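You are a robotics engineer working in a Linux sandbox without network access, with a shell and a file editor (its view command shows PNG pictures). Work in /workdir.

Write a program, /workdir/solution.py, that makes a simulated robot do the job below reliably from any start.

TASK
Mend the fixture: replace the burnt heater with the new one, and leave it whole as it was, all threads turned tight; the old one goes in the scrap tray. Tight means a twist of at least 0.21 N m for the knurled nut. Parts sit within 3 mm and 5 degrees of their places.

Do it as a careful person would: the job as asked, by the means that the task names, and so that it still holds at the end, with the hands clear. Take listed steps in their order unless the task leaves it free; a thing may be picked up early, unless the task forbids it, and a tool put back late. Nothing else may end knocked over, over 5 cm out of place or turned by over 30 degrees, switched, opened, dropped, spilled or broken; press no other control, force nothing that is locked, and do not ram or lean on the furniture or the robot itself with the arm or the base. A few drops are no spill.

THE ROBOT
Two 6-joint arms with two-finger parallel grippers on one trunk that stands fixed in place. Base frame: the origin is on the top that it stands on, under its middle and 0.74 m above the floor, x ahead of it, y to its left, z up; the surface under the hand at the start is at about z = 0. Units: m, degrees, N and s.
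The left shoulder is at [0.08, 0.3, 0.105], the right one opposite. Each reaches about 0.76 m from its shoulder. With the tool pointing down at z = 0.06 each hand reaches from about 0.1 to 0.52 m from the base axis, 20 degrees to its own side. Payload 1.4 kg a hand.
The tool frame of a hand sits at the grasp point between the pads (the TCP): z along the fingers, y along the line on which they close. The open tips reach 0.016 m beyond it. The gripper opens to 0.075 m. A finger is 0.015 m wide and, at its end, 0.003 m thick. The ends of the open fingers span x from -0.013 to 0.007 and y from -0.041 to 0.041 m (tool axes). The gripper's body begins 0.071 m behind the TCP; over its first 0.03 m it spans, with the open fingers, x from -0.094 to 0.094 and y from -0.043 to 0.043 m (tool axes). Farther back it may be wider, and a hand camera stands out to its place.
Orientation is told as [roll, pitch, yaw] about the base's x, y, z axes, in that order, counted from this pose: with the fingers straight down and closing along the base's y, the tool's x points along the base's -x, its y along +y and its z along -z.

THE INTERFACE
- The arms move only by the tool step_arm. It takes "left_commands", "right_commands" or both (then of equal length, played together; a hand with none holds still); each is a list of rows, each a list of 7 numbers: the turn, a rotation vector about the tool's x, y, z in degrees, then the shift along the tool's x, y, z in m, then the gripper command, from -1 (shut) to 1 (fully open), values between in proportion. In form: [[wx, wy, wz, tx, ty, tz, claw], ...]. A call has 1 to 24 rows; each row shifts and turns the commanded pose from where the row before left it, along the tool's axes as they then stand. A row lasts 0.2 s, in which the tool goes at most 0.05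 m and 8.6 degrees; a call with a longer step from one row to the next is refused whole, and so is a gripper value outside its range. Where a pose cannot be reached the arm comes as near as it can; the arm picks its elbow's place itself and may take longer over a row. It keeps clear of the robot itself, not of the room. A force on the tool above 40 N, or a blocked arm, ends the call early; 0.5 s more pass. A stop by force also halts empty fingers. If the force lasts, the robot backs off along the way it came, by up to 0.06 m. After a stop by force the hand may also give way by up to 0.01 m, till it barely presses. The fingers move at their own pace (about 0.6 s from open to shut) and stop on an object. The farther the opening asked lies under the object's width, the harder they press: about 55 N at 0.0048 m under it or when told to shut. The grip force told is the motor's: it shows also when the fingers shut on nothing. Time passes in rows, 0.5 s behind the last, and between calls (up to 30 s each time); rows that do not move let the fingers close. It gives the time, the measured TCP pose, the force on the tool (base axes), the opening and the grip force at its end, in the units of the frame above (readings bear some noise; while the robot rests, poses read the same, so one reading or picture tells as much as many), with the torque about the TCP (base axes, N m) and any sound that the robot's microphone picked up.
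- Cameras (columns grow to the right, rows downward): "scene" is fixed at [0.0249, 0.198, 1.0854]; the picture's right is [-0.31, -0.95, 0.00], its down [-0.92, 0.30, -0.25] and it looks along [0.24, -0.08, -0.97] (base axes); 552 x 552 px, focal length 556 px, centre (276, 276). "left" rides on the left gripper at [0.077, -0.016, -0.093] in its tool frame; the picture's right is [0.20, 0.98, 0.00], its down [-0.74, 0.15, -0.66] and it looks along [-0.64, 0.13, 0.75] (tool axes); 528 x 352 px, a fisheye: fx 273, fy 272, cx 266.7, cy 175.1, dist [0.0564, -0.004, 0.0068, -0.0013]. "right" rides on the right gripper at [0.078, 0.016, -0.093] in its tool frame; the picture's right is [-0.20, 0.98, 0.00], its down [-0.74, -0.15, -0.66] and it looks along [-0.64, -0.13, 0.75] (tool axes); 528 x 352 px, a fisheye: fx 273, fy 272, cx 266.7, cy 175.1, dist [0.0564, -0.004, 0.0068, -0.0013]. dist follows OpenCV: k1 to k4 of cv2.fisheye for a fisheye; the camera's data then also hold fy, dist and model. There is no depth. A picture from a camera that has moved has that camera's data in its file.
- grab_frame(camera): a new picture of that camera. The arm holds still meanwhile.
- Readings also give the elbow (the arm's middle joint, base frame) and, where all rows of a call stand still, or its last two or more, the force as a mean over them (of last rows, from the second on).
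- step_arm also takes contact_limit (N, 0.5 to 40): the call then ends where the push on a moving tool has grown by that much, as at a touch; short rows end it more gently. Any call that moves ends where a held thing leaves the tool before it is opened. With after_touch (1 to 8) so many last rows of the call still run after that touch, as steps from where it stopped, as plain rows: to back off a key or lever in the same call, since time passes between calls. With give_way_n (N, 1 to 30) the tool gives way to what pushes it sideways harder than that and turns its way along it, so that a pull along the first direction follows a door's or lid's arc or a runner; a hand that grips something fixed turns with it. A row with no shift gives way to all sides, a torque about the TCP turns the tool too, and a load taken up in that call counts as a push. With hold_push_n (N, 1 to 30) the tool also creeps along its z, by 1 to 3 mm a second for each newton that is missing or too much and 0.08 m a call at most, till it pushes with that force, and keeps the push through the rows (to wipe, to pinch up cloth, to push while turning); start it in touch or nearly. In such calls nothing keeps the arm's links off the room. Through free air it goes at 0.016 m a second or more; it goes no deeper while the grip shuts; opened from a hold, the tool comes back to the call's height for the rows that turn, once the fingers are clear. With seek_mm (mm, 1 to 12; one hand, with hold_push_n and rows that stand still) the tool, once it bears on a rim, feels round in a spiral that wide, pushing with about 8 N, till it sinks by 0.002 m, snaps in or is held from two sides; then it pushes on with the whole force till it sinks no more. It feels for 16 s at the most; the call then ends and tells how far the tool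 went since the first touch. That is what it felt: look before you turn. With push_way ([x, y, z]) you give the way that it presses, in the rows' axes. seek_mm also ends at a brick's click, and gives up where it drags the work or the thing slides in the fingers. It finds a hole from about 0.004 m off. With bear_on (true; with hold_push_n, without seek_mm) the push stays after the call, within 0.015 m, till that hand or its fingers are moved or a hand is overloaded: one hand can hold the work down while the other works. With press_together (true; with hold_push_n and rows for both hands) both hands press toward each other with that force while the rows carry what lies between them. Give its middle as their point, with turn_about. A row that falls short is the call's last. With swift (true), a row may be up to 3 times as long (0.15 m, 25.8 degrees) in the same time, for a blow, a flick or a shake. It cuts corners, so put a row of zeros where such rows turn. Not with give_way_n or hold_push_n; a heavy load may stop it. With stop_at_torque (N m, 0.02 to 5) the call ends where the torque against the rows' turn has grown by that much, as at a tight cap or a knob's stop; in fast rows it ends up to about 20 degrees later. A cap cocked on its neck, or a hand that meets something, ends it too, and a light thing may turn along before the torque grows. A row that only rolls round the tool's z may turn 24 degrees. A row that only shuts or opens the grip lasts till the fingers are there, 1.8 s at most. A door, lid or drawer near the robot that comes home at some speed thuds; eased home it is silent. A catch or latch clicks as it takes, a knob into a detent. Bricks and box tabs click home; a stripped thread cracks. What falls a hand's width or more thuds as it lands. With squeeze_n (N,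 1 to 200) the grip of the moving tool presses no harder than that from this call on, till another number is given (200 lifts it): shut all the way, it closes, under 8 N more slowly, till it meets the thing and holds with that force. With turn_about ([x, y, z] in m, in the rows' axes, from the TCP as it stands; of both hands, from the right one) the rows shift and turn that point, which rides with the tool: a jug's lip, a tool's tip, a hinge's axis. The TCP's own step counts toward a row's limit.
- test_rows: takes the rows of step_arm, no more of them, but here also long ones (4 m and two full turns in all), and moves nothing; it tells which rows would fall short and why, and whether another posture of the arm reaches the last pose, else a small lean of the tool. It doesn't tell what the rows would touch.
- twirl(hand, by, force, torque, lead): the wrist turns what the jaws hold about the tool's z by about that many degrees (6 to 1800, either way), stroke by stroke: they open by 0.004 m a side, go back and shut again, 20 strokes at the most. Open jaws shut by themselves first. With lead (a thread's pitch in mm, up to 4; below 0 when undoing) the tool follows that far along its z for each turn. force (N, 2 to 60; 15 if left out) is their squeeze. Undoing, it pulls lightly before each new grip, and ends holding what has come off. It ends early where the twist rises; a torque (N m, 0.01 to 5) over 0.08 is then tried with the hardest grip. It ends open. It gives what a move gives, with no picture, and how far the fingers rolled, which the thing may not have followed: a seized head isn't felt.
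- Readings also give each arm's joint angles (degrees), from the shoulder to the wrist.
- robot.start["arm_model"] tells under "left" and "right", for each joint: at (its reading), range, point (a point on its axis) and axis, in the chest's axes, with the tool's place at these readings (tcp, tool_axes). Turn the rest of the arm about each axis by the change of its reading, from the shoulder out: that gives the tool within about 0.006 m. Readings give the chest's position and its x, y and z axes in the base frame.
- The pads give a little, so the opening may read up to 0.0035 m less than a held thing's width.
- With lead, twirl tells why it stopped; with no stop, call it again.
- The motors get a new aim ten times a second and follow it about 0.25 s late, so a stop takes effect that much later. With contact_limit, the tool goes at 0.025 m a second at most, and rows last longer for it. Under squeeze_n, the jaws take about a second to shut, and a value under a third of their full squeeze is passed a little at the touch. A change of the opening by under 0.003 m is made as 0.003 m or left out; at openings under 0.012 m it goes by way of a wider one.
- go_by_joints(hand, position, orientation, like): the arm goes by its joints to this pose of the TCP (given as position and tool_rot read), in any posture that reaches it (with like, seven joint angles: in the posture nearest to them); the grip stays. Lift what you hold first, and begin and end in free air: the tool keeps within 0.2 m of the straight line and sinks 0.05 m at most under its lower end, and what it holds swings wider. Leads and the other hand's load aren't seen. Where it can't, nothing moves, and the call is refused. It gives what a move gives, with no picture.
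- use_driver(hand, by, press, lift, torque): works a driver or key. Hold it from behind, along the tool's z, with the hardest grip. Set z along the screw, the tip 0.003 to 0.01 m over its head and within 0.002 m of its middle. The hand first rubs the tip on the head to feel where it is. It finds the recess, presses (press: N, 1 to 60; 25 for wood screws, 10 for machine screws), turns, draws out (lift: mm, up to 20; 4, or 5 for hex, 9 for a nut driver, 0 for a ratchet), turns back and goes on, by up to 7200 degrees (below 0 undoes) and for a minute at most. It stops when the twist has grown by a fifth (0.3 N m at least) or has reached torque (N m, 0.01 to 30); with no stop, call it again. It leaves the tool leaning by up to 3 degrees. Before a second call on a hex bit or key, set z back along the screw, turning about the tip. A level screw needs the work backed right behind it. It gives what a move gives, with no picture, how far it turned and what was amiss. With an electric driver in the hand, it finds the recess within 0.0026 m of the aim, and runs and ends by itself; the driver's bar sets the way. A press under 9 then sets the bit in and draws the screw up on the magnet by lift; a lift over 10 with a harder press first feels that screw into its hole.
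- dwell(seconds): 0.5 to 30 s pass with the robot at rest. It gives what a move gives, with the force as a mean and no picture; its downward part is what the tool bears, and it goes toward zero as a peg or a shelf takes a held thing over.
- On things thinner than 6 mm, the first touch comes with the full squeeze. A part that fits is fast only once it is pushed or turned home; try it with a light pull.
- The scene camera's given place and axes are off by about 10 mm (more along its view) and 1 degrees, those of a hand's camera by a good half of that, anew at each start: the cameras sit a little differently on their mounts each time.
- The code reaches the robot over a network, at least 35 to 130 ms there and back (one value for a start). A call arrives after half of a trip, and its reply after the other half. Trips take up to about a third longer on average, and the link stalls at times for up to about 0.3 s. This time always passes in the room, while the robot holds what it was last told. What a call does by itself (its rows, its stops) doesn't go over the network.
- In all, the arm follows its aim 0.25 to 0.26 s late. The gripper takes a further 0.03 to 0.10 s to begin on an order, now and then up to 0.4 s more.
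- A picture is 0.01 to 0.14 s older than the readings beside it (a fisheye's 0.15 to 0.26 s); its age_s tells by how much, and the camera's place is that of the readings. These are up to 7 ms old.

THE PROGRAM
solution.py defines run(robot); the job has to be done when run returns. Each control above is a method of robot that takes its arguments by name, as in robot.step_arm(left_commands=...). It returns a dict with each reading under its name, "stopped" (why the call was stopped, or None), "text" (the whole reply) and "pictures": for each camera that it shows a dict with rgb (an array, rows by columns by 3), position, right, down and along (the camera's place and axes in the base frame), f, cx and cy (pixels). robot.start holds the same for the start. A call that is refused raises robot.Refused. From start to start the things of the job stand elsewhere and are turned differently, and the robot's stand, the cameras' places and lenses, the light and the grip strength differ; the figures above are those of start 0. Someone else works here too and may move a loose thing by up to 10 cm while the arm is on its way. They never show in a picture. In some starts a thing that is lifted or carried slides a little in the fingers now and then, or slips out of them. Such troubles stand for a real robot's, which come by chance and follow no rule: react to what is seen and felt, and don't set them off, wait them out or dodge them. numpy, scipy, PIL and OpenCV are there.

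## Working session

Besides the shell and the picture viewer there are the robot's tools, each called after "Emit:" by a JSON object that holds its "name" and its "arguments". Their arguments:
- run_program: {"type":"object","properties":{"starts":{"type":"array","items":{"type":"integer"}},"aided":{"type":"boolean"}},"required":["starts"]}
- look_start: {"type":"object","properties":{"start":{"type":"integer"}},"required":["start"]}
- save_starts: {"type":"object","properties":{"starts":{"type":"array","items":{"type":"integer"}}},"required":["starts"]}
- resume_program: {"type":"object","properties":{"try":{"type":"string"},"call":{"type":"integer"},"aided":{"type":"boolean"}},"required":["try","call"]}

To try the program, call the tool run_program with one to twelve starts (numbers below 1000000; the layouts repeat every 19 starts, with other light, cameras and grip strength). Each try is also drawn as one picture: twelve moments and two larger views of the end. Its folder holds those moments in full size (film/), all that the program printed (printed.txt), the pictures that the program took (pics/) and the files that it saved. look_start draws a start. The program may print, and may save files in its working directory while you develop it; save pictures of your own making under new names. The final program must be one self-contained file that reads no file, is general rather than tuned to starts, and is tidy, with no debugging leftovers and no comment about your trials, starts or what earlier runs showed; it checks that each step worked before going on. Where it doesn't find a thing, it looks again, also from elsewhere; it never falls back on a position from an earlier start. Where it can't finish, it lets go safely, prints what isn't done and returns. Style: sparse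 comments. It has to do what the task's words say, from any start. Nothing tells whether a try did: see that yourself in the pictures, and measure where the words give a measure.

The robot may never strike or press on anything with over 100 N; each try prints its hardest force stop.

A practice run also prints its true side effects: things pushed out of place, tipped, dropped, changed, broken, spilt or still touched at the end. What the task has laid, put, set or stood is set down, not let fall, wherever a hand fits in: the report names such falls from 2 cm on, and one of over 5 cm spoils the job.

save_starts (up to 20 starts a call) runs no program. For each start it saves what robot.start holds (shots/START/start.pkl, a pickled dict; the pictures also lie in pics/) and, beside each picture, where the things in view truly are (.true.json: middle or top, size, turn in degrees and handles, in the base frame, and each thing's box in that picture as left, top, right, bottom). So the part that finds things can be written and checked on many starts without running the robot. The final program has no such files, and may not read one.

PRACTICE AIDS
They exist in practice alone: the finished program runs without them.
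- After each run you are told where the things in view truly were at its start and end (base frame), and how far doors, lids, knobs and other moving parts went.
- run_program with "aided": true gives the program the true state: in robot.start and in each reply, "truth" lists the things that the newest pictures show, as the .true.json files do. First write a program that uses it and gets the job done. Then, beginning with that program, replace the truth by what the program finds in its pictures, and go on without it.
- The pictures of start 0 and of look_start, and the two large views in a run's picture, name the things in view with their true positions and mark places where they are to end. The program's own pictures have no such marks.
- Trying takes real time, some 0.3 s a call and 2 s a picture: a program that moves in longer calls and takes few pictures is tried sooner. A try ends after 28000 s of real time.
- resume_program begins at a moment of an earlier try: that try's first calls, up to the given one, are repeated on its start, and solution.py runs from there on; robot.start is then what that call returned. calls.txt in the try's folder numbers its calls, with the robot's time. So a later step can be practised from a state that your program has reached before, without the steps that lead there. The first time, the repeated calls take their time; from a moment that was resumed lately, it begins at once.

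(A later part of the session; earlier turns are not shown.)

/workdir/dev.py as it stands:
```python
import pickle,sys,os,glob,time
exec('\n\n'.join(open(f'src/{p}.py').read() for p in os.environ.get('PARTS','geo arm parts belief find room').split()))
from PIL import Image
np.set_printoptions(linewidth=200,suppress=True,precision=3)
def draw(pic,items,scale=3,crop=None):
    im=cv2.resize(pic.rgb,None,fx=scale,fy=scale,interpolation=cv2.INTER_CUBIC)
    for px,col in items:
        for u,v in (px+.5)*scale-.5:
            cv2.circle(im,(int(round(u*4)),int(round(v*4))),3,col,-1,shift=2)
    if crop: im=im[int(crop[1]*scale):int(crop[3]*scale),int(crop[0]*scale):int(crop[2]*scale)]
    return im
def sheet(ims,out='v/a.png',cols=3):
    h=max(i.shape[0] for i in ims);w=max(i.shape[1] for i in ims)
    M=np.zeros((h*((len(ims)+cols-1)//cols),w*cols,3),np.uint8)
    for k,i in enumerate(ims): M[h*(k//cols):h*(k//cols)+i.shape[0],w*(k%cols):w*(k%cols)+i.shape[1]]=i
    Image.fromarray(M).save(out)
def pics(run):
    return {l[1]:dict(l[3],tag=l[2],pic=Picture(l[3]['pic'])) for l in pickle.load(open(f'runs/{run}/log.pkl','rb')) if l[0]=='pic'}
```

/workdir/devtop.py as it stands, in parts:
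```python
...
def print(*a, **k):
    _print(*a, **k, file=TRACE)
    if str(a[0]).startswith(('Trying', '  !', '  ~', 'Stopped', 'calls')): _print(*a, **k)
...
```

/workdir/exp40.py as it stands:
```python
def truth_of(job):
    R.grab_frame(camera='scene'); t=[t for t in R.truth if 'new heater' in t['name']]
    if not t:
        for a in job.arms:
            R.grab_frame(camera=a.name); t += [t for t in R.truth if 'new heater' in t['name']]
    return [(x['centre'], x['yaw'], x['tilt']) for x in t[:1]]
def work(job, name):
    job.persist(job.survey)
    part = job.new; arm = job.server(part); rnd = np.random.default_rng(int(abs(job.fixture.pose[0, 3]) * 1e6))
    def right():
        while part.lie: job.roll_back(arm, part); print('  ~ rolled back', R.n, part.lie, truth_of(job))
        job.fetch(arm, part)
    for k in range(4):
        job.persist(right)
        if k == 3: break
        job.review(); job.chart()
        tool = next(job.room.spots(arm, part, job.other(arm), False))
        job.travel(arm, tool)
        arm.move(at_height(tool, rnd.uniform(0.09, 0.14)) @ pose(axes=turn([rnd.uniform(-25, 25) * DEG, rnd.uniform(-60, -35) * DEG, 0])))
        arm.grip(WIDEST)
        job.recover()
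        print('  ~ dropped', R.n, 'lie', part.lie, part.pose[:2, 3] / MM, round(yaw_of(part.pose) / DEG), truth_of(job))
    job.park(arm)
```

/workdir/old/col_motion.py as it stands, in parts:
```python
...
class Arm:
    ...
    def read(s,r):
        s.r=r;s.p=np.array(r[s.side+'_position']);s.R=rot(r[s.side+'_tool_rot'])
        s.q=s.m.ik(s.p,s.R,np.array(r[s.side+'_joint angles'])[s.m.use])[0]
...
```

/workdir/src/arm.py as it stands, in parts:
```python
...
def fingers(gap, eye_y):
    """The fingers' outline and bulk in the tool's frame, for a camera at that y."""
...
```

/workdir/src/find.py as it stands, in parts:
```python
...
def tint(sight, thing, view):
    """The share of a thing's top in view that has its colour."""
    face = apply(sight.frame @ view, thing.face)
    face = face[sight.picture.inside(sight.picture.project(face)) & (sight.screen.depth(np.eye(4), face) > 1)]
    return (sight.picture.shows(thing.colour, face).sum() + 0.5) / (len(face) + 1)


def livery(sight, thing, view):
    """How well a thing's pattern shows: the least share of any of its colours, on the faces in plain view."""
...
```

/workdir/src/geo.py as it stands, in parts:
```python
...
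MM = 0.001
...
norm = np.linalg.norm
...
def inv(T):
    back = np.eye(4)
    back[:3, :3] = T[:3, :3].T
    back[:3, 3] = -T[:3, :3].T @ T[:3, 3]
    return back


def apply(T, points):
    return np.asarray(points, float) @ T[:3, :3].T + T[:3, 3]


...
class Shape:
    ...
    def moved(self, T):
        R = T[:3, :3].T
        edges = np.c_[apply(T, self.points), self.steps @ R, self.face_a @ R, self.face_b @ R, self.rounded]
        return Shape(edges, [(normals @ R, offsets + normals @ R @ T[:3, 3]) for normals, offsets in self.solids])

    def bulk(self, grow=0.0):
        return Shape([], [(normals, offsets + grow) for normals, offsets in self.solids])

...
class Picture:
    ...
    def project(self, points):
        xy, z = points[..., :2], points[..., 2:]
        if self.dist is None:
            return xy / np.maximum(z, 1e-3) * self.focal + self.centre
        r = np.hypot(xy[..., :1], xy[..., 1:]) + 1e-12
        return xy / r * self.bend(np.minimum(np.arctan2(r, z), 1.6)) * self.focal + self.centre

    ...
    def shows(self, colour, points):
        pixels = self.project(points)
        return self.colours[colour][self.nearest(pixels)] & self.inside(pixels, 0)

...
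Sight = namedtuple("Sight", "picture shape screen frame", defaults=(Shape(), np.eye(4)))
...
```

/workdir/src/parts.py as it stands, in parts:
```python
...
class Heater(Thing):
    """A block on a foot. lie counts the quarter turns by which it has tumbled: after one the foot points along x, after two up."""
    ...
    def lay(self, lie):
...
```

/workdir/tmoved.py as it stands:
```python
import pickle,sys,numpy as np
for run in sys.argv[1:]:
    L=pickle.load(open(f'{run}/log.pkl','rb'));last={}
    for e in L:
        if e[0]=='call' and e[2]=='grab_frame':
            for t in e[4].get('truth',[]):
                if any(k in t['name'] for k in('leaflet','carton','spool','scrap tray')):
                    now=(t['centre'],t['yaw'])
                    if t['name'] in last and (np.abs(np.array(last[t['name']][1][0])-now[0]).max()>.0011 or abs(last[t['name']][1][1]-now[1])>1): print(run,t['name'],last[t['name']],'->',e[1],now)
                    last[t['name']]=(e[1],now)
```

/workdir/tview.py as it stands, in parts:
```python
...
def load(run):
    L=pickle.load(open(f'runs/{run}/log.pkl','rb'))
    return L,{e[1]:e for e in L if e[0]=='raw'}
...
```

Emit:
{"name": "run_program", "arguments": {"starts": [3002,3000,3005,3007], "aided": true}}

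```text
start 3002: the program ran to its end; ended at 153 s after 96 calls; force stops 0; side effects: none; picture: runs/037_start3002/film.png
truly, at the start (base frame, m): new heater middle [0.244, -0.161, 0.014], turned -27.0 degrees; sample heat sink middle [0.35, 0.15, 0.059], turned -90.0 degrees; load bar middle [0.35, 0.15, 0.079], turned -90.0 degrees; knurled nut middle [0.35, 0.23, 0.097], turned -90.0 degrees; knurled nut middle [0.35, 0.07, 0.097], turned -90.0 degrees; mend scrap top [0.214, -0.025, 0.004], turned 80.0 degrees; fixture leaflet middle [0.57, 0.286, 0.133], turned -94.0 degrees; wipe carton middle [0.615, -0.29, 0.055], turned -94.0 degrees; scrap tray middle [0.214, -0.025, 0.014], turned 80.0 degrees; solder spool middle [0.64, 0.64, 0.02], turned -70.0 degrees
truly, at the end (base frame, m): new heater middle [0.114, 0.072, 0.014], turned 76.0 degrees; sample heat sink middle [0.35, 0.15, 0.059], turned -90.0 degrees; load bar middle [0.35, 0.15, 0.079], turned -90.0 degrees; knurled nut middle [0.35, 0.23, 0.097], turned -90.0 degrees; knurled nut middle [0.35, 0.07, 0.097], turned -90.0 degrees; burnt heater middle [0.35, 0.15, 0.032], turned -90.0 degrees; mend scrap top [0.214, -0.025, 0.004], turned 80.0 degrees; scrap tray middle [0.214, -0.025, 0.014], turned 80.0 degrees; wipe carton middle [0.615, -0.29, 0.055], turned -94.0 degrees
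Trying again: the new heater wasn't where expected
Trying again: the new heater wasn't where expected
Trying again: the new heater wasn't where expected
Trying again: the new heater wasn't where expected
Trying again: the new heater wasn't where expected
Trying again: the new heater wasn't where expected
Trying again: the new heater wasn't where expected
Trying again: the new heater wasn't where expected
Stopped Trouble('too many mishaps')
calls 96 sim 152.4 real 134

start 3000: the program ran to its end; ended at 755 s after 502 calls; force stops 0; side effects: none; picture: runs/037_start3000/film.png
truly, at the start (base frame, m): new heater middle [0.162, -0.497, 0.014], turned -44.0 degrees; sample heat sink middle [0.35, -0.2, 0.059], turned -90.0 degrees; load bar middle [0.35, -0.2, 0.079], turned -90.0 degrees; knurled nut middle [0.35, -0.12, 0.097], turned -90.0 degrees; knurled nut middle [0.35, -0.28, 0.097], turned -90.0 degrees; mend scrap top [0.325, -0.473, 0.004], turned 91.0 degrees; scrap tray middle [0.325, -0.473, 0.014], turned 91.0 degrees; fixture leaflet middle [0.571, -0.14, 0.133], turned -79.0 degrees; solder spool middle [0.64, 0.29, 0.02], turned -70.0 degrees; wipe carton middle [0.615, -0.64, 0.055], turned -94.0 degrees
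truly, at the end (base frame, m): new heater middle [0.163, -0.624, 0.016], turned 179.0 degrees; knurled nut middle [0.35, -0.12, 0.097], turned -90.0 degrees; mend scrap top [0.358, -0.469, 0.004], turned 96.0 degrees; solder spool middle [0.64, 0.29, 0.02], turned -70.0 degrees; scrap tray middle [0.358, -0.469, 0.014], turned 96.0 degrees
  ~ dropped 40 lie 0 [ 281.4 -547.9] -2 [([0.28, -0.55, 0.014], -3.0, 0)]
Trying again: the fingers missed the new heater
  ~ dropped 88 lie 1 [ 410.4 -575.5] -9 [([0.41, -0.582, 0.016], -100.0, 90)]
Trying again: the new heater wasn't where expected
Trying again: the new heater wasn't where expected
  ~ dropped 181 lie 1 [ 113.8 -695.1] 100 [([0.112, -0.695, 0.016], 99.0, 90)]
Trying again: the new heater wasn't where expected
Trying again: the new heater wasn't where expected
Trying again: the new heater wasn't where expected
Trying again: the new heater wasn't where expected
Trying again: the new heater wasn't where expected
Trying again: the new heater wasn't where expected
Trying again: the new heater wasn't where expected
Trying again: the new heater wasn't where expected
Stopped Trouble('too many mishaps')
calls 502 sim 755.0 real 647

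start 3005: the program ran to its end; ended at 334 s after 236 calls; force stops 0; side effects: none; picture: runs/037_start3005/film.png
truly, at the start (base frame, m): new heater middle [0.344, -0.393, 0.014], turned 176.0 degrees; sample heat sink middle [0.35, -0.25, 0.059], turned -90.0 degrees; load bar middle [0.35, -0.25, 0.079], turned -90.0 degrees; knurled nut middle [0.35, -0.17, 0.097], turned -90.0 degrees; knurled nut middle [0.35, -0.33, 0.097], turned -90.0 degrees; mend scrap top [0.318, -0.509, 0.004], turned 89.0 degrees; fixture leaflet middle [0.581, -0.164, 0.133], turned -85.0 degrees; scrap tray middle [0.318, -0.509, 0.014], turned 89.0 degrees; solder spool middle [0.64, 0.24, 0.02], turned -70.0 degrees
truly, at the end (base frame, m): new heater middle [0.135, -0.63, 0.016], turned 173.0 degrees; sample heat sink middle [0.35, -0.25, 0.059], turned -90.0 degrees; load bar middle [0.35, -0.25, 0.079], turned -90.0 degrees; knurled nut middle [0.35, -0.17, 0.097], turned -90.0 degrees; knurled nut middle [0.35, -0.33, 0.097], turned -90.0 degrees; burnt heater middle [0.35, -0.25, 0.032], turned -90.0 degrees; mend scrap top [0.338, -0.512, 0.004], turned 89.0 degrees; solder spool middle [0.64, 0.24, 0.02], turned -70.0 degrees; scrap tray middle [0.338, -0.512, 0.014], turned 89.0 degrees
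  ~ dropped 47 lie 2 [ 253.3 -485.7] 52 []
Trying again: the new heater wasn't where expected
Trying again: the new heater wasn't where expected
Trying again: the new heater wasn't where expected
Trying again: the new heater wasn't where expected
Trying again: the new heater wasn't where expected
Trying again: the new heater wasn't where expected
Trying again: the new heater wasn't where expected
Trying again: the new heater wasn't where expected
Stopped Trouble('too many mishaps')
calls 236 sim 333.4 real 284

start 3007: the program ran to its end; ended at 592 s after 341 calls; force stops 0; side effects: mend new is still touched; mend new does not stay where it was left; picture: runs/037_start3007/film.png
truly, at the start (base frame, m): new heater middle [0.167, 0.074, 0.014], turned -157.0 degrees; sample heat sink middle [0.35, 0.05, 0.059], turned -90.0 degrees; load bar middle [0.35, 0.05, 0.079], turned -90.0 degrees; knurled nut middle [0.35, 0.13, 0.097], turned -90.0 degrees; knurled nut middle [0.35, -0.03, 0.097], turned -90.0 degrees; mend scrap top [0.375, -0.143, 0.004], turned 33.0 degrees; fixture leaflet middle [0.553, 0.211, 0.133], turned -85.0 degrees; scrap tray middle [0.375, -0.143, 0.014], turned 33.0 degrees; wipe carton middle [0.615, -0.39, 0.055], turned -94.0 degrees
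truly, at the end (base frame, m): new heater middle [0.438, 0.544, 0.145], turned -71.0 degrees; sample heat sink middle [0.35, 0.05, 0.059], turned -90.0 degrees; load bar middle [0.35, 0.05, 0.079], turned -90.0 degrees; knurled nut middle [0.35, 0.13, 0.097], turned -90.0 degrees; knurled nut middle [0.35, -0.03, 0.097], turned -90.0 degrees; mend scrap top [0.375, -0.143, 0.004], turned 33.0 degrees; scrap tray middle [0.375, -0.143, 0.014], turned 33.0 degrees; solder spool middle [0.64, 0.54, 0.02], turned -70.0 degrees; wipe carton middle [0.615, -0.39, 0.055], turned -94.0 degrees; fixture leaflet middle [0.588, 0.21, 0.133], turned -84.0 degrees
  ~ 36 heard: thud
  ~ dropped 74 lie 2 [318.9 546.1] 109 []
Trying again: the new heater wasn't where expected
Trying again: the new heater wasn't where expected
Trying again: the new heater wasn't where expected
  ~ 221 heard: thud
  ~ dropped 226 lie 0 [426.7 224.5] 135 [([0.436, 0.222, 0.014], 134.0, 0)]
  ~ 252 heard: thud
  ~ dropped 273 lie 2 [433.   84.6] 111 [([0.44, 0.549, 0.014], -72.0, 0)]
Trying again: the new heater wasn't where expected
Trying again: the new heater wasn't where expected
  ! 341 step_arm None ['left hand out of reach, approached as far as the arm can: row 2 (row 2: joint 4 at its end (1 is at the shoulder); short by 0.018 m and 5.0 degrees)']
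Stopped Mishap('out of reach')
calls 341 sim 592.0 real 537
```

```bash
cd /workdir; grep -v "fixture seen\|settled\|contact move" runs/037_start3002/trace.txt | cut -c1-190 | sed -n 1,40p
```

```text
    1 s search fixture (array([331.9, 146.7]), 89) lie 0 likes ['0:0.68']
    1 s search tray (array([189. , -28.9]), 79) lie 0 likes ['0:0.61']
    1 s search new heater (array([ 218.6, -166.2]), 60) lie 0 likes ['0:0.49']
    11 mount True 0.80 [-6.2 -2.  -2.6  0.1 -0.   0.4]
17 22s TAKE new heater right lie 0 slant False
    28 mount True 0.73 [ 4.7  2.8 -4.7  0.1  0.3  0.2]
    36 r new heater seen 0.39/57 lie 0 livery 1.00 d [-4.3  0.5  0.9] [ 0.2 -0.  -1.6] at [ -3.7   0.2 163.1] v 1.9
    38 r fixture NOT SEEN 0.00/0  d [0. 0. 0.] [0. 0. 0.] at [-310.9  103.7   58.1] v 3.1
    38 r new heater seen 0.53/92 lie 0 livery 1.00 d [0.6 0.1 1.8] [ 0.4 -0.1  0. ] at [-0.2 -1.  59.9] v 0.9
    42 r fixture NOT SEEN 0.00/0  d [0. 0. 0.] [0. 0. 0.] at [-310.8  104.7   27.3] v 2.8
    42 r new heater seen 0.59/109 lie 0 livery 1.00 d [-0.   1.4  1.4] [ 0.2 -0.1  0.2] at [-0.2  1.5 28.7] v 0.7
    49 hold 0.59 0.59/77 [ 0.2  0.1 27.1] slid [-0.1  0.1  0.2] [-0.1  0.2 -0.1]
    49 r fixture NOT SEEN 0.00/0  d [0. 0. 0.] [0. 0. 0.] at [-313.2  106.2   44.2] v 2.8
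50 68s SET DOWN new heater [110.  70.   0.] 165
    54 hold 0.55 0.55/77 [ 0.1 -0.1 27.2] slid [-0.  -0.1  0. ] [ 0.1 -0.3 -0.1]
56 83s LET GO new heater
    61 r new heater seen 0.49/92 lie 0 livery 0.95 d [ 0.   0.8 -0.5] [-0.1  0.1 -0.5] at [-0.4  2.  59.1] v 0.8
61 89s TAKE new heater left lie 0 slant False
    65 l new heater NOT SEEN 0.53/59 lie 0 livery 0.80 d [0. 0. 0.] [0. 0. 0.] at [  1.    2.  160.6] v 3.6
    65 l search new heater NONE lie 0 likes ['0:0.37', '1:0.10', '2:0.12']
    67 l search new heater (array([107.9,  70.1]), 166) lie 0 likes ['0:0.58', '1:0.03', '2:0.01']
Trying again: the new heater wasn't where expected
68 106s TAKE new heater left lie 0 slant False
    70 l new heater NOT SEEN 0.59/59 lie 0 livery 0.70 d [0. 0. 0.] [0. 0. 0.] at [ -0.6   1.3 160.7] v 3.1
    70 l search new heater NONE lie 0 likes ['0:0.43', '1:0.17', '2:0.14']
    72 l search new heater (array([108. ,  69.8]), 166) lie 0 likes ['0:0.63', '1:0.04', '2:0.01']
Trying again: the new heater wasn't where expected
73 115s TAKE new heater left lie 0 slant False
    75 l new heater NOT SEEN 0.57/59 lie 0 livery 0.60 d [0. 0. 0.] [0. 0. 0.] at [  0.7   0.5 160.7] v 3.1
    75 l search new heater NONE lie 0 likes ['0:0.44', '1:0.22', '2:0.13']
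    77 l search new heater (array([107.9,  69.8]), 166) lie 0 likes ['0:0.69', '1:0.04', '2:0.01']
Trying again: the new heater wasn't where expected
78 124s TAKE new heater left lie 0 slant False
    80 l new heater NOT SEEN 0.59/59 lie 0 livery 0.70 d [0. 0. 0.] [0. 0. 0.] at [ -0.2   0.4 159.7] v 3.1
    80 l search new heater NONE lie 0 likes ['0:0.40', '1:0.16', '2:0.13']
    82 l search new heater (array([108.,  70.]), 166) lie 0 likes ['0:0.69', '1:0.04', '2:0.01']
Trying again: the new heater wasn't where expected
83 133s TAKE new heater left lie 0 slant False
    85 l new heater NOT SEEN 0.61/59 lie 0 livery 0.70 d [0. 0. 0.] [0. 0. 0.] at [  0.1   1.8 160.7] v 3.1
    85 l search new heater NONE lie 0 likes ['0:0.42', '1:0.21', '2:0.14']
```

```bash
cd /workdir && grep -v "fixture seen\|fixture NOT\|settled\|contact move" runs/037_start3005/trace.txt | cut -c1-170 | sed -n 8,60p
```

```text
    28 r new heater seen 0.53/122 lie 0 livery 1.00 d [ 0.4 -0.3  0. ] [0.1 0.  0.6] at [-1.3 -3.6 37.2] v 0.5
    37 hold 0.62 0.61/91 [ 3.4 -0.1 36.8] slid [-1.2 -0.1  0.7] [ 0.   0.3 -0.5]
    47 r search new heater (array([ 253.3, -485.7]), 52) lie 2 likes ['0:0.00', '1:0.02', '2:0.84']
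  ~ dropped 47 lie 2 [ 253.3 -485.7] 52 []
50 66s TAKE new heater right lie 2 slant False
    52 r new heater seen 0.72/62 lie 2 livery 1.00 d [-1.1  0.3 -0.3] [ 0.  -0.1  1. ] at [ -0.4  -0.7 161.1] v 1.8
    54 r new heater seen 0.70/104 lie 2 livery 0.90 d [ 0.   0.5 -0.1] [-0.2 -0.5  0.4] at [-0.2 -0.1 59. ] v 0.8
    57 r new heater seen 0.55/126 lie 2 livery 0.90 d [ 0.5 -0.9  0.4] [-0.3 -0.4  0.6] at [ 0.6  0.7 29.1] v 0.6
    64 hold 0.63 0.63/91 [ 0.3 -0.2 27.4] slid [ 0.5 -0.2 -0.6] [ 0.1 -0.5 -0.2]
65 85s SET DOWN new heater [  77.7 -639.2    0. ] 21
    69 hold 0.58 0.56/88 [-0.5 -0.1 28.4] slid [-0.7  0.1  1. ] [ 0.3 -2.7  0.3]
73 100s LET GO new heater
    78 r new heater seen 0.79/100 lie 2 livery 1.00 d [-0.2 -0.3 -3.3] [ 0.2 -0.3  0.2] at [-1.3  0.7 63.1] v 0.8
78 106s TAKE new heater right lie 2 slant True
    81 r new heater seen 0.80/63 lie 2 livery 1.00 d [ 0.2  0.9 -0.1] [-0.  -0.  -0.3] at [-13.    0.6 162.3] v 1.5
    83 r new heater seen 0.90/93 lie 2 livery 1.00 d [-0.9 -2.2 -0.5] [-0.3  0.5 -0.2] at [-12.6   0.7  55.2] v 0.8
    88 r new heater seen 0.69/111 lie 2 livery 1.00 d [-0.5 -0.3  0.6] [-0.9  0.5  0.4] at [-12.9  -1.6  32.1] v 0.6
    97 hold 0.84 0.85/61 [-12.2  -0.4  34.3] slid [ 0.3 -0.4  1.6] [0.5 3.  0.1]
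97 131s SET DOWN new heater [  77.7 -639.2    0. ] 21
    101 hold 0.68 0.71/74 [ 8.6 -0.6 35.4] slid [-0.3 -0.3  0.9] [ 0.1  0.5 -0.2]
105 146s LET GO new heater
    110 r new heater NOT SEEN 0.72/111 lie 1 livery 0.20 d [0. 0. 0.] [0. 0. 0.] at [19.1  1.2 66.6] v 8.7
    110 r search new heater NONE lie 1 likes ['1:0.01', '0:0.00', '2:0.01']
    113 r search new heater (array([  77.4, -637.9]), 20) lie 1 likes ['1:0.68', '0:0.37', '2:0.12']
Trying again: the new heater wasn't where expected
114 161s TAKE new heater right lie 1 slant False
    116 r new heater NOT SEEN 0.69/60 lie 1 livery 0.60 d [0. 0. 0.] [0. 0. 0.] at [  0.1  -1.3 162.4] v 4.2
    116 r search new heater NONE lie 1 likes ['1:0.35', '0:0.16', '2:0.31']
    118 r search new heater (array([  77.7, -638.6]), 21) lie 1 likes ['1:0.69', '0:0.37', '2:0.12']
Trying again: the new heater wasn't where expected
119 171s TAKE new heater right lie 1 slant False
    121 r new heater seen 0.71/61 lie 1 livery 0.70 d [0.8 1.2 0. ] [ 0.  -0.1  1.1] at [ -0.4  -0.3 161.1] v 1.5
    123 r new heater seen 0.57/104 lie 1 livery 1.00 d [ 0.1 -1.6 -0.5] [ 0.1 -0.3 -0.5] at [ 0.  -1.8 58.2] v 0.7
    130 r new heater seen 0.61/129 lie 1 livery 1.00 d [ 0.7  0.8 -0.4] [ 0.2 -0.5  0.1] at [ 0.5  2.3 26. ] v 0.6
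    138 hold 0.55 0.54/89 [-1.1  0.2 27.6] slid [-0.   0.2  0.2] [ 0.1 -1.  -0. ]
139 197s SET DOWN new heater [ 130.6 -632.3    0. ] 174
    143 hold 0.77 0.78/88 [-0.9  0.1 29.2] slid [ 0.2 -0.1  1.6] [ 0.3 -0.5  0.1]
145 212s LET GO new heater
    150 r new heater seen 0.79/99 lie 1 livery 1.00 d [-0.2  0.4 -0.5] [-0.2 -0.3 -0. ] at [-0.9  2.4 65.6] v 0.8
150 217s TAKE new heater right lie 1 slant True
    153 r new heater seen 0.74/61 lie 1 livery 1.00 d [-0.3  0.7  0.1] [-0.  -0.1 -0.3] at [-12.5   0.3 159.2] v 1.4
    155 r new heater NOT SEEN 0.69/93 lie 1 livery 0.40 d [0. 0. 0.] [0. 0. 0.] at [-19.    5.6  53.9] v 4.0
    155 r search new heater (array([ 126.4, -630.9]), 174) lie 2 likes ['1:0.18', '0:0.04', '2:0.58']
Trying again: the new heater wasn't where expected
157 228s TAKE new heater right lie 2 slant False
    159 r new heater NOT SEEN 0.56/61 lie 2 livery 0.40 d [0. 0. 0.] [0. 0. 0.] at [  1.2  -2.2 164.3] v 3.7
    159 r search new heater (array([ 131. , -631.7]), 174) lie 1 likes ['2:0.13', '0:0.37', '1:0.71']
Trying again: the new heater wasn't where expected
160 232s TAKE new heater right lie 1 slant False
    162 r new heater seen 0.73/60 lie 1 livery 1.00 d [-0.5  0.8  0.3] [-0.  -0.1 -0.5] at [ -0.   -0.9 163.5] v 1.5
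    164 r new heater seen 0.61/103 lie 1 livery 1.00 d [-0.  -1.6  0.2] [-0.  -0.3  0.3] at [ 2.8 -4.9 57.7] v 0.7
    168 r new heater seen 0.63/126 lie 1 livery 1.00 d [ 0.6 -0.4  0.3] [-0.1 -0.3 -0.2] at [ 0.4 -1.  28.8] v 0.6
    176 hold 0.78 0.78/90 [-0.3  0.1 26.7] slid [-0.6  0.1 -0.6] [ 0.3 -0.6  0.1]
```

```bash
cd /workdir && cat > tliv.py <<'E'
exec(open('tview.py').read().split("if __name__")[0])
ims=[]
for a in sys.argv[1:]:
    run,call=a.split(':');L,raw=load(run);e=[e for e in L if e[0]=='fit' and e[1]==int(call) and 'heater' in e[2]][-1];d=e[3]
    G=Heater('n',False).lay(d['lie']);pic=Picture(raw[e[1]][3]);V=d['view'];c=pic.project(apply(V,[[0,0,0.014]]))[0];items=[]
    s=Sight(pic,G.shape,fingers(d['gap'],d['mount'][1,3]).bulk(MM).moved(inv(d['mount'])))
    print(a,'tint %.2f bare %.2f livery %.2f'%(tint(s,G,V),pic.shows('bare',apply(V,G.core)).mean(),livery(s,G,V)))
    for col,p,n in G.patches:
        p=apply(V,p);p=p[-(p*(n@V[:3,:3].T)).sum(1)/np.square(p).sum(1)*pic.focal[0]*MM>.4];px=pic.project(p);ok=pic.shows(col,p)
        items+=[(px[ok],(0,255,0)),(px[~ok],(255,0,255))]
    h=int(9/norm(V[:3,3]));k=max(2,round(130/h))
    ims.append(cv2.resize(draw(pic,items,k,(c[0]-h,max(c[1]-h,0),c[0]+h,max(c[1]-h,0)+2*h)),(260,260)))
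sheet(ims,cols=6)
E
grep -h "new heater NOT SEEN" runs/037_start3000/trace.txt runs/037_start3007/trace.txt | cut -c1-70; python3 tliv.py 037_start3002:65 037_start3002:70 037_start3005:110 037_start3005:116 037_start3005:155 037_start3005:123
```

```text
    148 r new heater NOT SEEN 0.71/78 lie 0 livery 0.40 d [0. 0. 0.] [
    152 r new heater NOT SEEN 0.65/57 lie 2 livery 0.10 d [0. 0. 0.] [
    218 r new heater NOT SEEN 0.62/79 lie 1 livery 0.60 d [0. 0. 0.] [
    261 r new heater NOT SEEN 0.62/96 lie 1 livery 0.60 d [0. 0. 0.] [
    300 r new heater NOT SEEN 0.64/79 lie 1 livery 0.60 d [0. 0. 0.] [
    342 r new heater NOT SEEN 0.64/96 lie 1 livery 0.60 d [0. 0. 0.] [
    384 r new heater NOT SEEN 0.62/97 lie 1 livery 0.60 d [0. 0. 0.] [
    423 r new heater NOT SEEN 0.63/78 lie 1 livery 0.50 d [0. 0. 0.] [
    460 r new heater NOT SEEN 0.66/96 lie 1 livery 0.60 d [0. 0. 0.] [
    499 r new heater NOT SEEN 0.66/97 lie 1 livery 0.60 d [0. 0. 0.] [
    134 l new heater NOT SEEN 0.87/70 lie 1 livery 0.10 d [0. 0. 0.] [
    138 l new heater NOT SEEN 0.49/50 lie 2 livery 0.40 d [0. 0. 0.] [
    197 l new heater NOT SEEN 0.93/73 lie 0 livery 0.10 d [0. 0. 0.] [
    276 l new heater NOT SEEN 0.00/66 lie 2 livery 1.00 d [0. 0. 0.] [
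    318 l new heater NOT SEEN 0.64/52 lie 2 livery 0.10 d [0. 0. 0.] [
037_start3002:65 tint 0.97 bare 0.11 livery 0.80
037_start3002:70 tint 0.84 bare 0.10 livery 0.70
037_start3005:110 tint 0.97 bare 0.03 livery 0.20
037_start3005:116 tint 0.97 bare 0.00 livery 0.60
037_start3005:155 tint 0.97 bare 0.00 livery 0.40
037_start3005:123 tint 0.97 bare 0.00 livery 1.00
```

View /workdir/v/a.png

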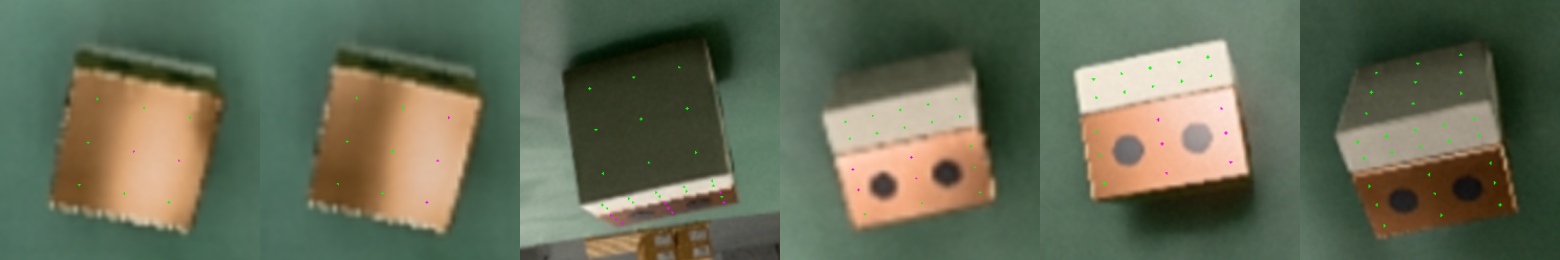

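```bash
cd /workdir && for s in 3007 3000; do echo == $s; grep "search\|dropped\|SET DOWN\|Trying\|TAKE" runs/037_start$s/trace.txt | grep -v "search fixture\|search tray" | sed 's/new heater //; s/(array(//; s/Trying again: the //' | cut -c1-110 | awk 'NR<=50' | awk '/NONE/{n++; last=$0; next} {if(n) print "   ..",n,"NONE, last:",last; n=0; print}'; done; python3 tmoved.py runs/037_start3000 runs/037_start3005 runs/037_start3007
```

```text
== 3007
    1 s search [186.7,  60.3]), 23) lie 0 likes ['0:0.83']
17 24s TAKE left lie 0 slant False
   .. 17 NONE, last:     72 l search NONE lie 0 likes ['0:0.02', '1:0.02', '2:0.01']
    74 l search [318.9, 546.1]), 109) lie 2 likes ['0:0.03', '1:0.35', '2:0.55']
  ~ dropped 74 lie 2 [318.9 546.1] 109 []
77 138s TAKE left lie 2 slant False
95 165s SET DOWN [297.8 377.2   0. ] 90
106 184s TAKE left lie 2 slant True
122 205s SET DOWN [297.8 377.2   0. ] 90
    134 l search [299.2, 377.4]), -2) lie 2 likes ['1:0.01', '0:0.00', '2:0.52']
wasn't where expected
136 228s TAKE left lie 2 slant False
   .. 1 NONE, last:     138 l search NONE lie 2 likes ['2:0.11', '0:0.32', '1:0.09']
    140 l search [299.8, 381. ]), 88) lie 1 likes ['2:0.08', '0:0.24', '1:0.58']
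wasn't where expected
141 239s TAKE left lie 1 slant False
157 260s SET DOWN [297.8 377.2   0. ] 90
168 276s TAKE left lie 1 slant True
184 298s SET DOWN [297.8 377.2   0. ] 90
   .. 1 NONE, last:     197 l search NONE lie 0 likes ['0:0.00', '1:0.01', '2:0.23']
    200 l search [297.8, 378.5]), 91) lie 0 likes ['0:0.70', '1:0.01', '2:0.01']
wasn't where expected
201 329s TAKE left lie 0 slant False
    226 l search [426.7, 224.5]), 135) lie 0 likes ['0:0.70', '1:0.07', '2:0.00']
  ~ dropped 226 lie 0 [426.7 224.5] 135 [([0.436, 0.222, 0.014], 134.0, 0)]
227 363s TAKE left lie 0 slant False
== 3000
    1 s search [ 145.7, -481.1]), 46) lie 0 likes ['0:0.52']
17 24s TAKE right lie 0 slant False
    40 r search [ 281.4, -547.9]), -2) lie 0 likes ['0:0.69', '1:0.01', '2:0.01']
  ~ dropped 40 lie 0 [ 281.4 -547.9] -2 [([0.28, -0.55, 0.014], -3.0, 0)]
41 60s TAKE right lie 0 slant False
fingers missed the new heater
59 86s TAKE right lie 0 slant False
    88 r search [ 410.4, -575.5]), -9) lie 1 likes ['0:0.01', '1:0.62', '2:0.03']
  ~ dropped 88 lie 1 [ 410.4 -575.5] -9 [([0.41, -0.582, 0.016], -100.0, 90)]
89 125s TAKE right lie 1 slant False
106 151s SET DOWN [ 164.9 -623.4    0. ] -0
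118 172s TAKE right lie 1 slant True
133 192s SET DOWN [ 164.9 -623.4    0. ] -0
    148 r search [ 163.7, -621.6]), 0) lie 2 likes ['0:0.11', '1:0.15', '2:0.60']
wasn't where expected
150 220s TAKE right lie 2 slant False
    152 r search [ 163.9, -620.6]), 1) lie 0 likes ['2:0.01', '0:0.65', '1:0.02']
wasn't where expected
153 224s TAKE right lie 0 slant False
    181 r search [ 113.8, -695.1]), 100) lie 1 likes ['0:0.06', '1:0.52', '2:0.01']
  ~ dropped 181 lie 1 [ 113.8 -695.1] 100 [([0.112, -0.695, 0.016], 99.0, 90)]
182 267s TAKE right lie 1 slant False
201 293s SET DOWN [ 164.9 -623.4    0. ] 180
213 314s TAKE right lie 1 slant True
   .. 1 NONE, last:     218 r search NONE lie 1 likes ['1:0.41', '0:0.05', '2:0.43']
    221 r search [ 163.3, -622.8]), -179) lie 1 likes ['1:0.71', '0:0.29', '2:0.10']
wasn't where expected
222 330s TAKE right lie 1 slant False
238 352s SET DOWN [ 164.9 -623.4    0. ] -180
250 370s TAKE right lie 1 slant True
   .. 1 NONE, last:     261 r search NONE lie 1 likes ['1:0.37', '0:0.11', '2:0.43']
    264 r search [ 164.8, -622.2]), -179) lie 1 likes ['1:0.72', '0:0.27', '2:0.11']
wasn't where expected
265 395s TAKE right lie 1 slant False
282 418s SET DOWN [ 164.9 -623.4    0. ] 180
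295 438s TAKE right lie 1 slant True
   .. 1 NONE, last:     300 r search NONE lie 1 likes ['1:0.39', '0:0.05', '2:0.44']
    303 r search [ 164.1, -622.8]), -179) lie 1 likes ['1:0.71', '0:0.30', '2:0.10']
wasn't where expected
304 455s TAKE right lie 1 slant False
321 478s SET DOWN [ 164.9 -623.4    0. ] -180
332 495s TAKE right lie 1 slant True
   .. 1 NONE, last:     342 r search NONE lie 1 likes ['1:0.38', '0:0.05', '2:0.36']
    345 r search [ 163.9, -623.3]), -179) lie 1 likes ['1:0.68', '0:0.28', '2:0.10']
wasn't where expected
346 518s TAKE right lie 1 slant False
363 541s SET DOWN [ 164.9 -623.4    0. ] 180
374 558s TAKE right lie 1 slant True
   .. 1 NONE, last:     384 r search NONE lie 1 likes ['1:0.39', '0:0.05', '2:0.37']
    387 r search [ 164.2, -623.4]), -179) lie 1 likes ['1:0.70', '0:0.28', '2:0.10']
runs/037_start3000 scrap tray (31, ([0.325, -0.473, 0.014], 91.0)) -> 40 ([0.338, -0.471, 0.014], 99.0)
runs/037_start3000 scrap tray (52, ([0.338, -0.471, 0.014], 99.0)) -> 62 ([0.358, -0.469, 0.014], 95.0)
runs/037_start3005 scrap tray (38, ([0.318, -0.509, 0.014], 89.0)) -> 64 ([0.338, -0.512, 0.014], 89.0)
runs/037_start3007 fixture leaflet (217, ([0.553, 0.211, 0.133], -85.0)) -> 226 ([0.557, 0.21, 0.133], -85.0)
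runs/037_start3007 fixture leaflet (229, ([0.557, 0.21, 0.133], -85.0)) -> 231 ([0.573, 0.21, 0.133], -85.0)
runs/037_start3007 fixture leaflet (231, ([0.573, 0.21, 0.133], -85.0)) -> 238 ([0.584, 0.21, 0.133], -84.0)
runs/037_start3007 fixture leaflet (238, ([0.584, 0.21, 0.133], -84.0)) -> 247 ([0.588, 0.21, 0.133], -84.0)
```

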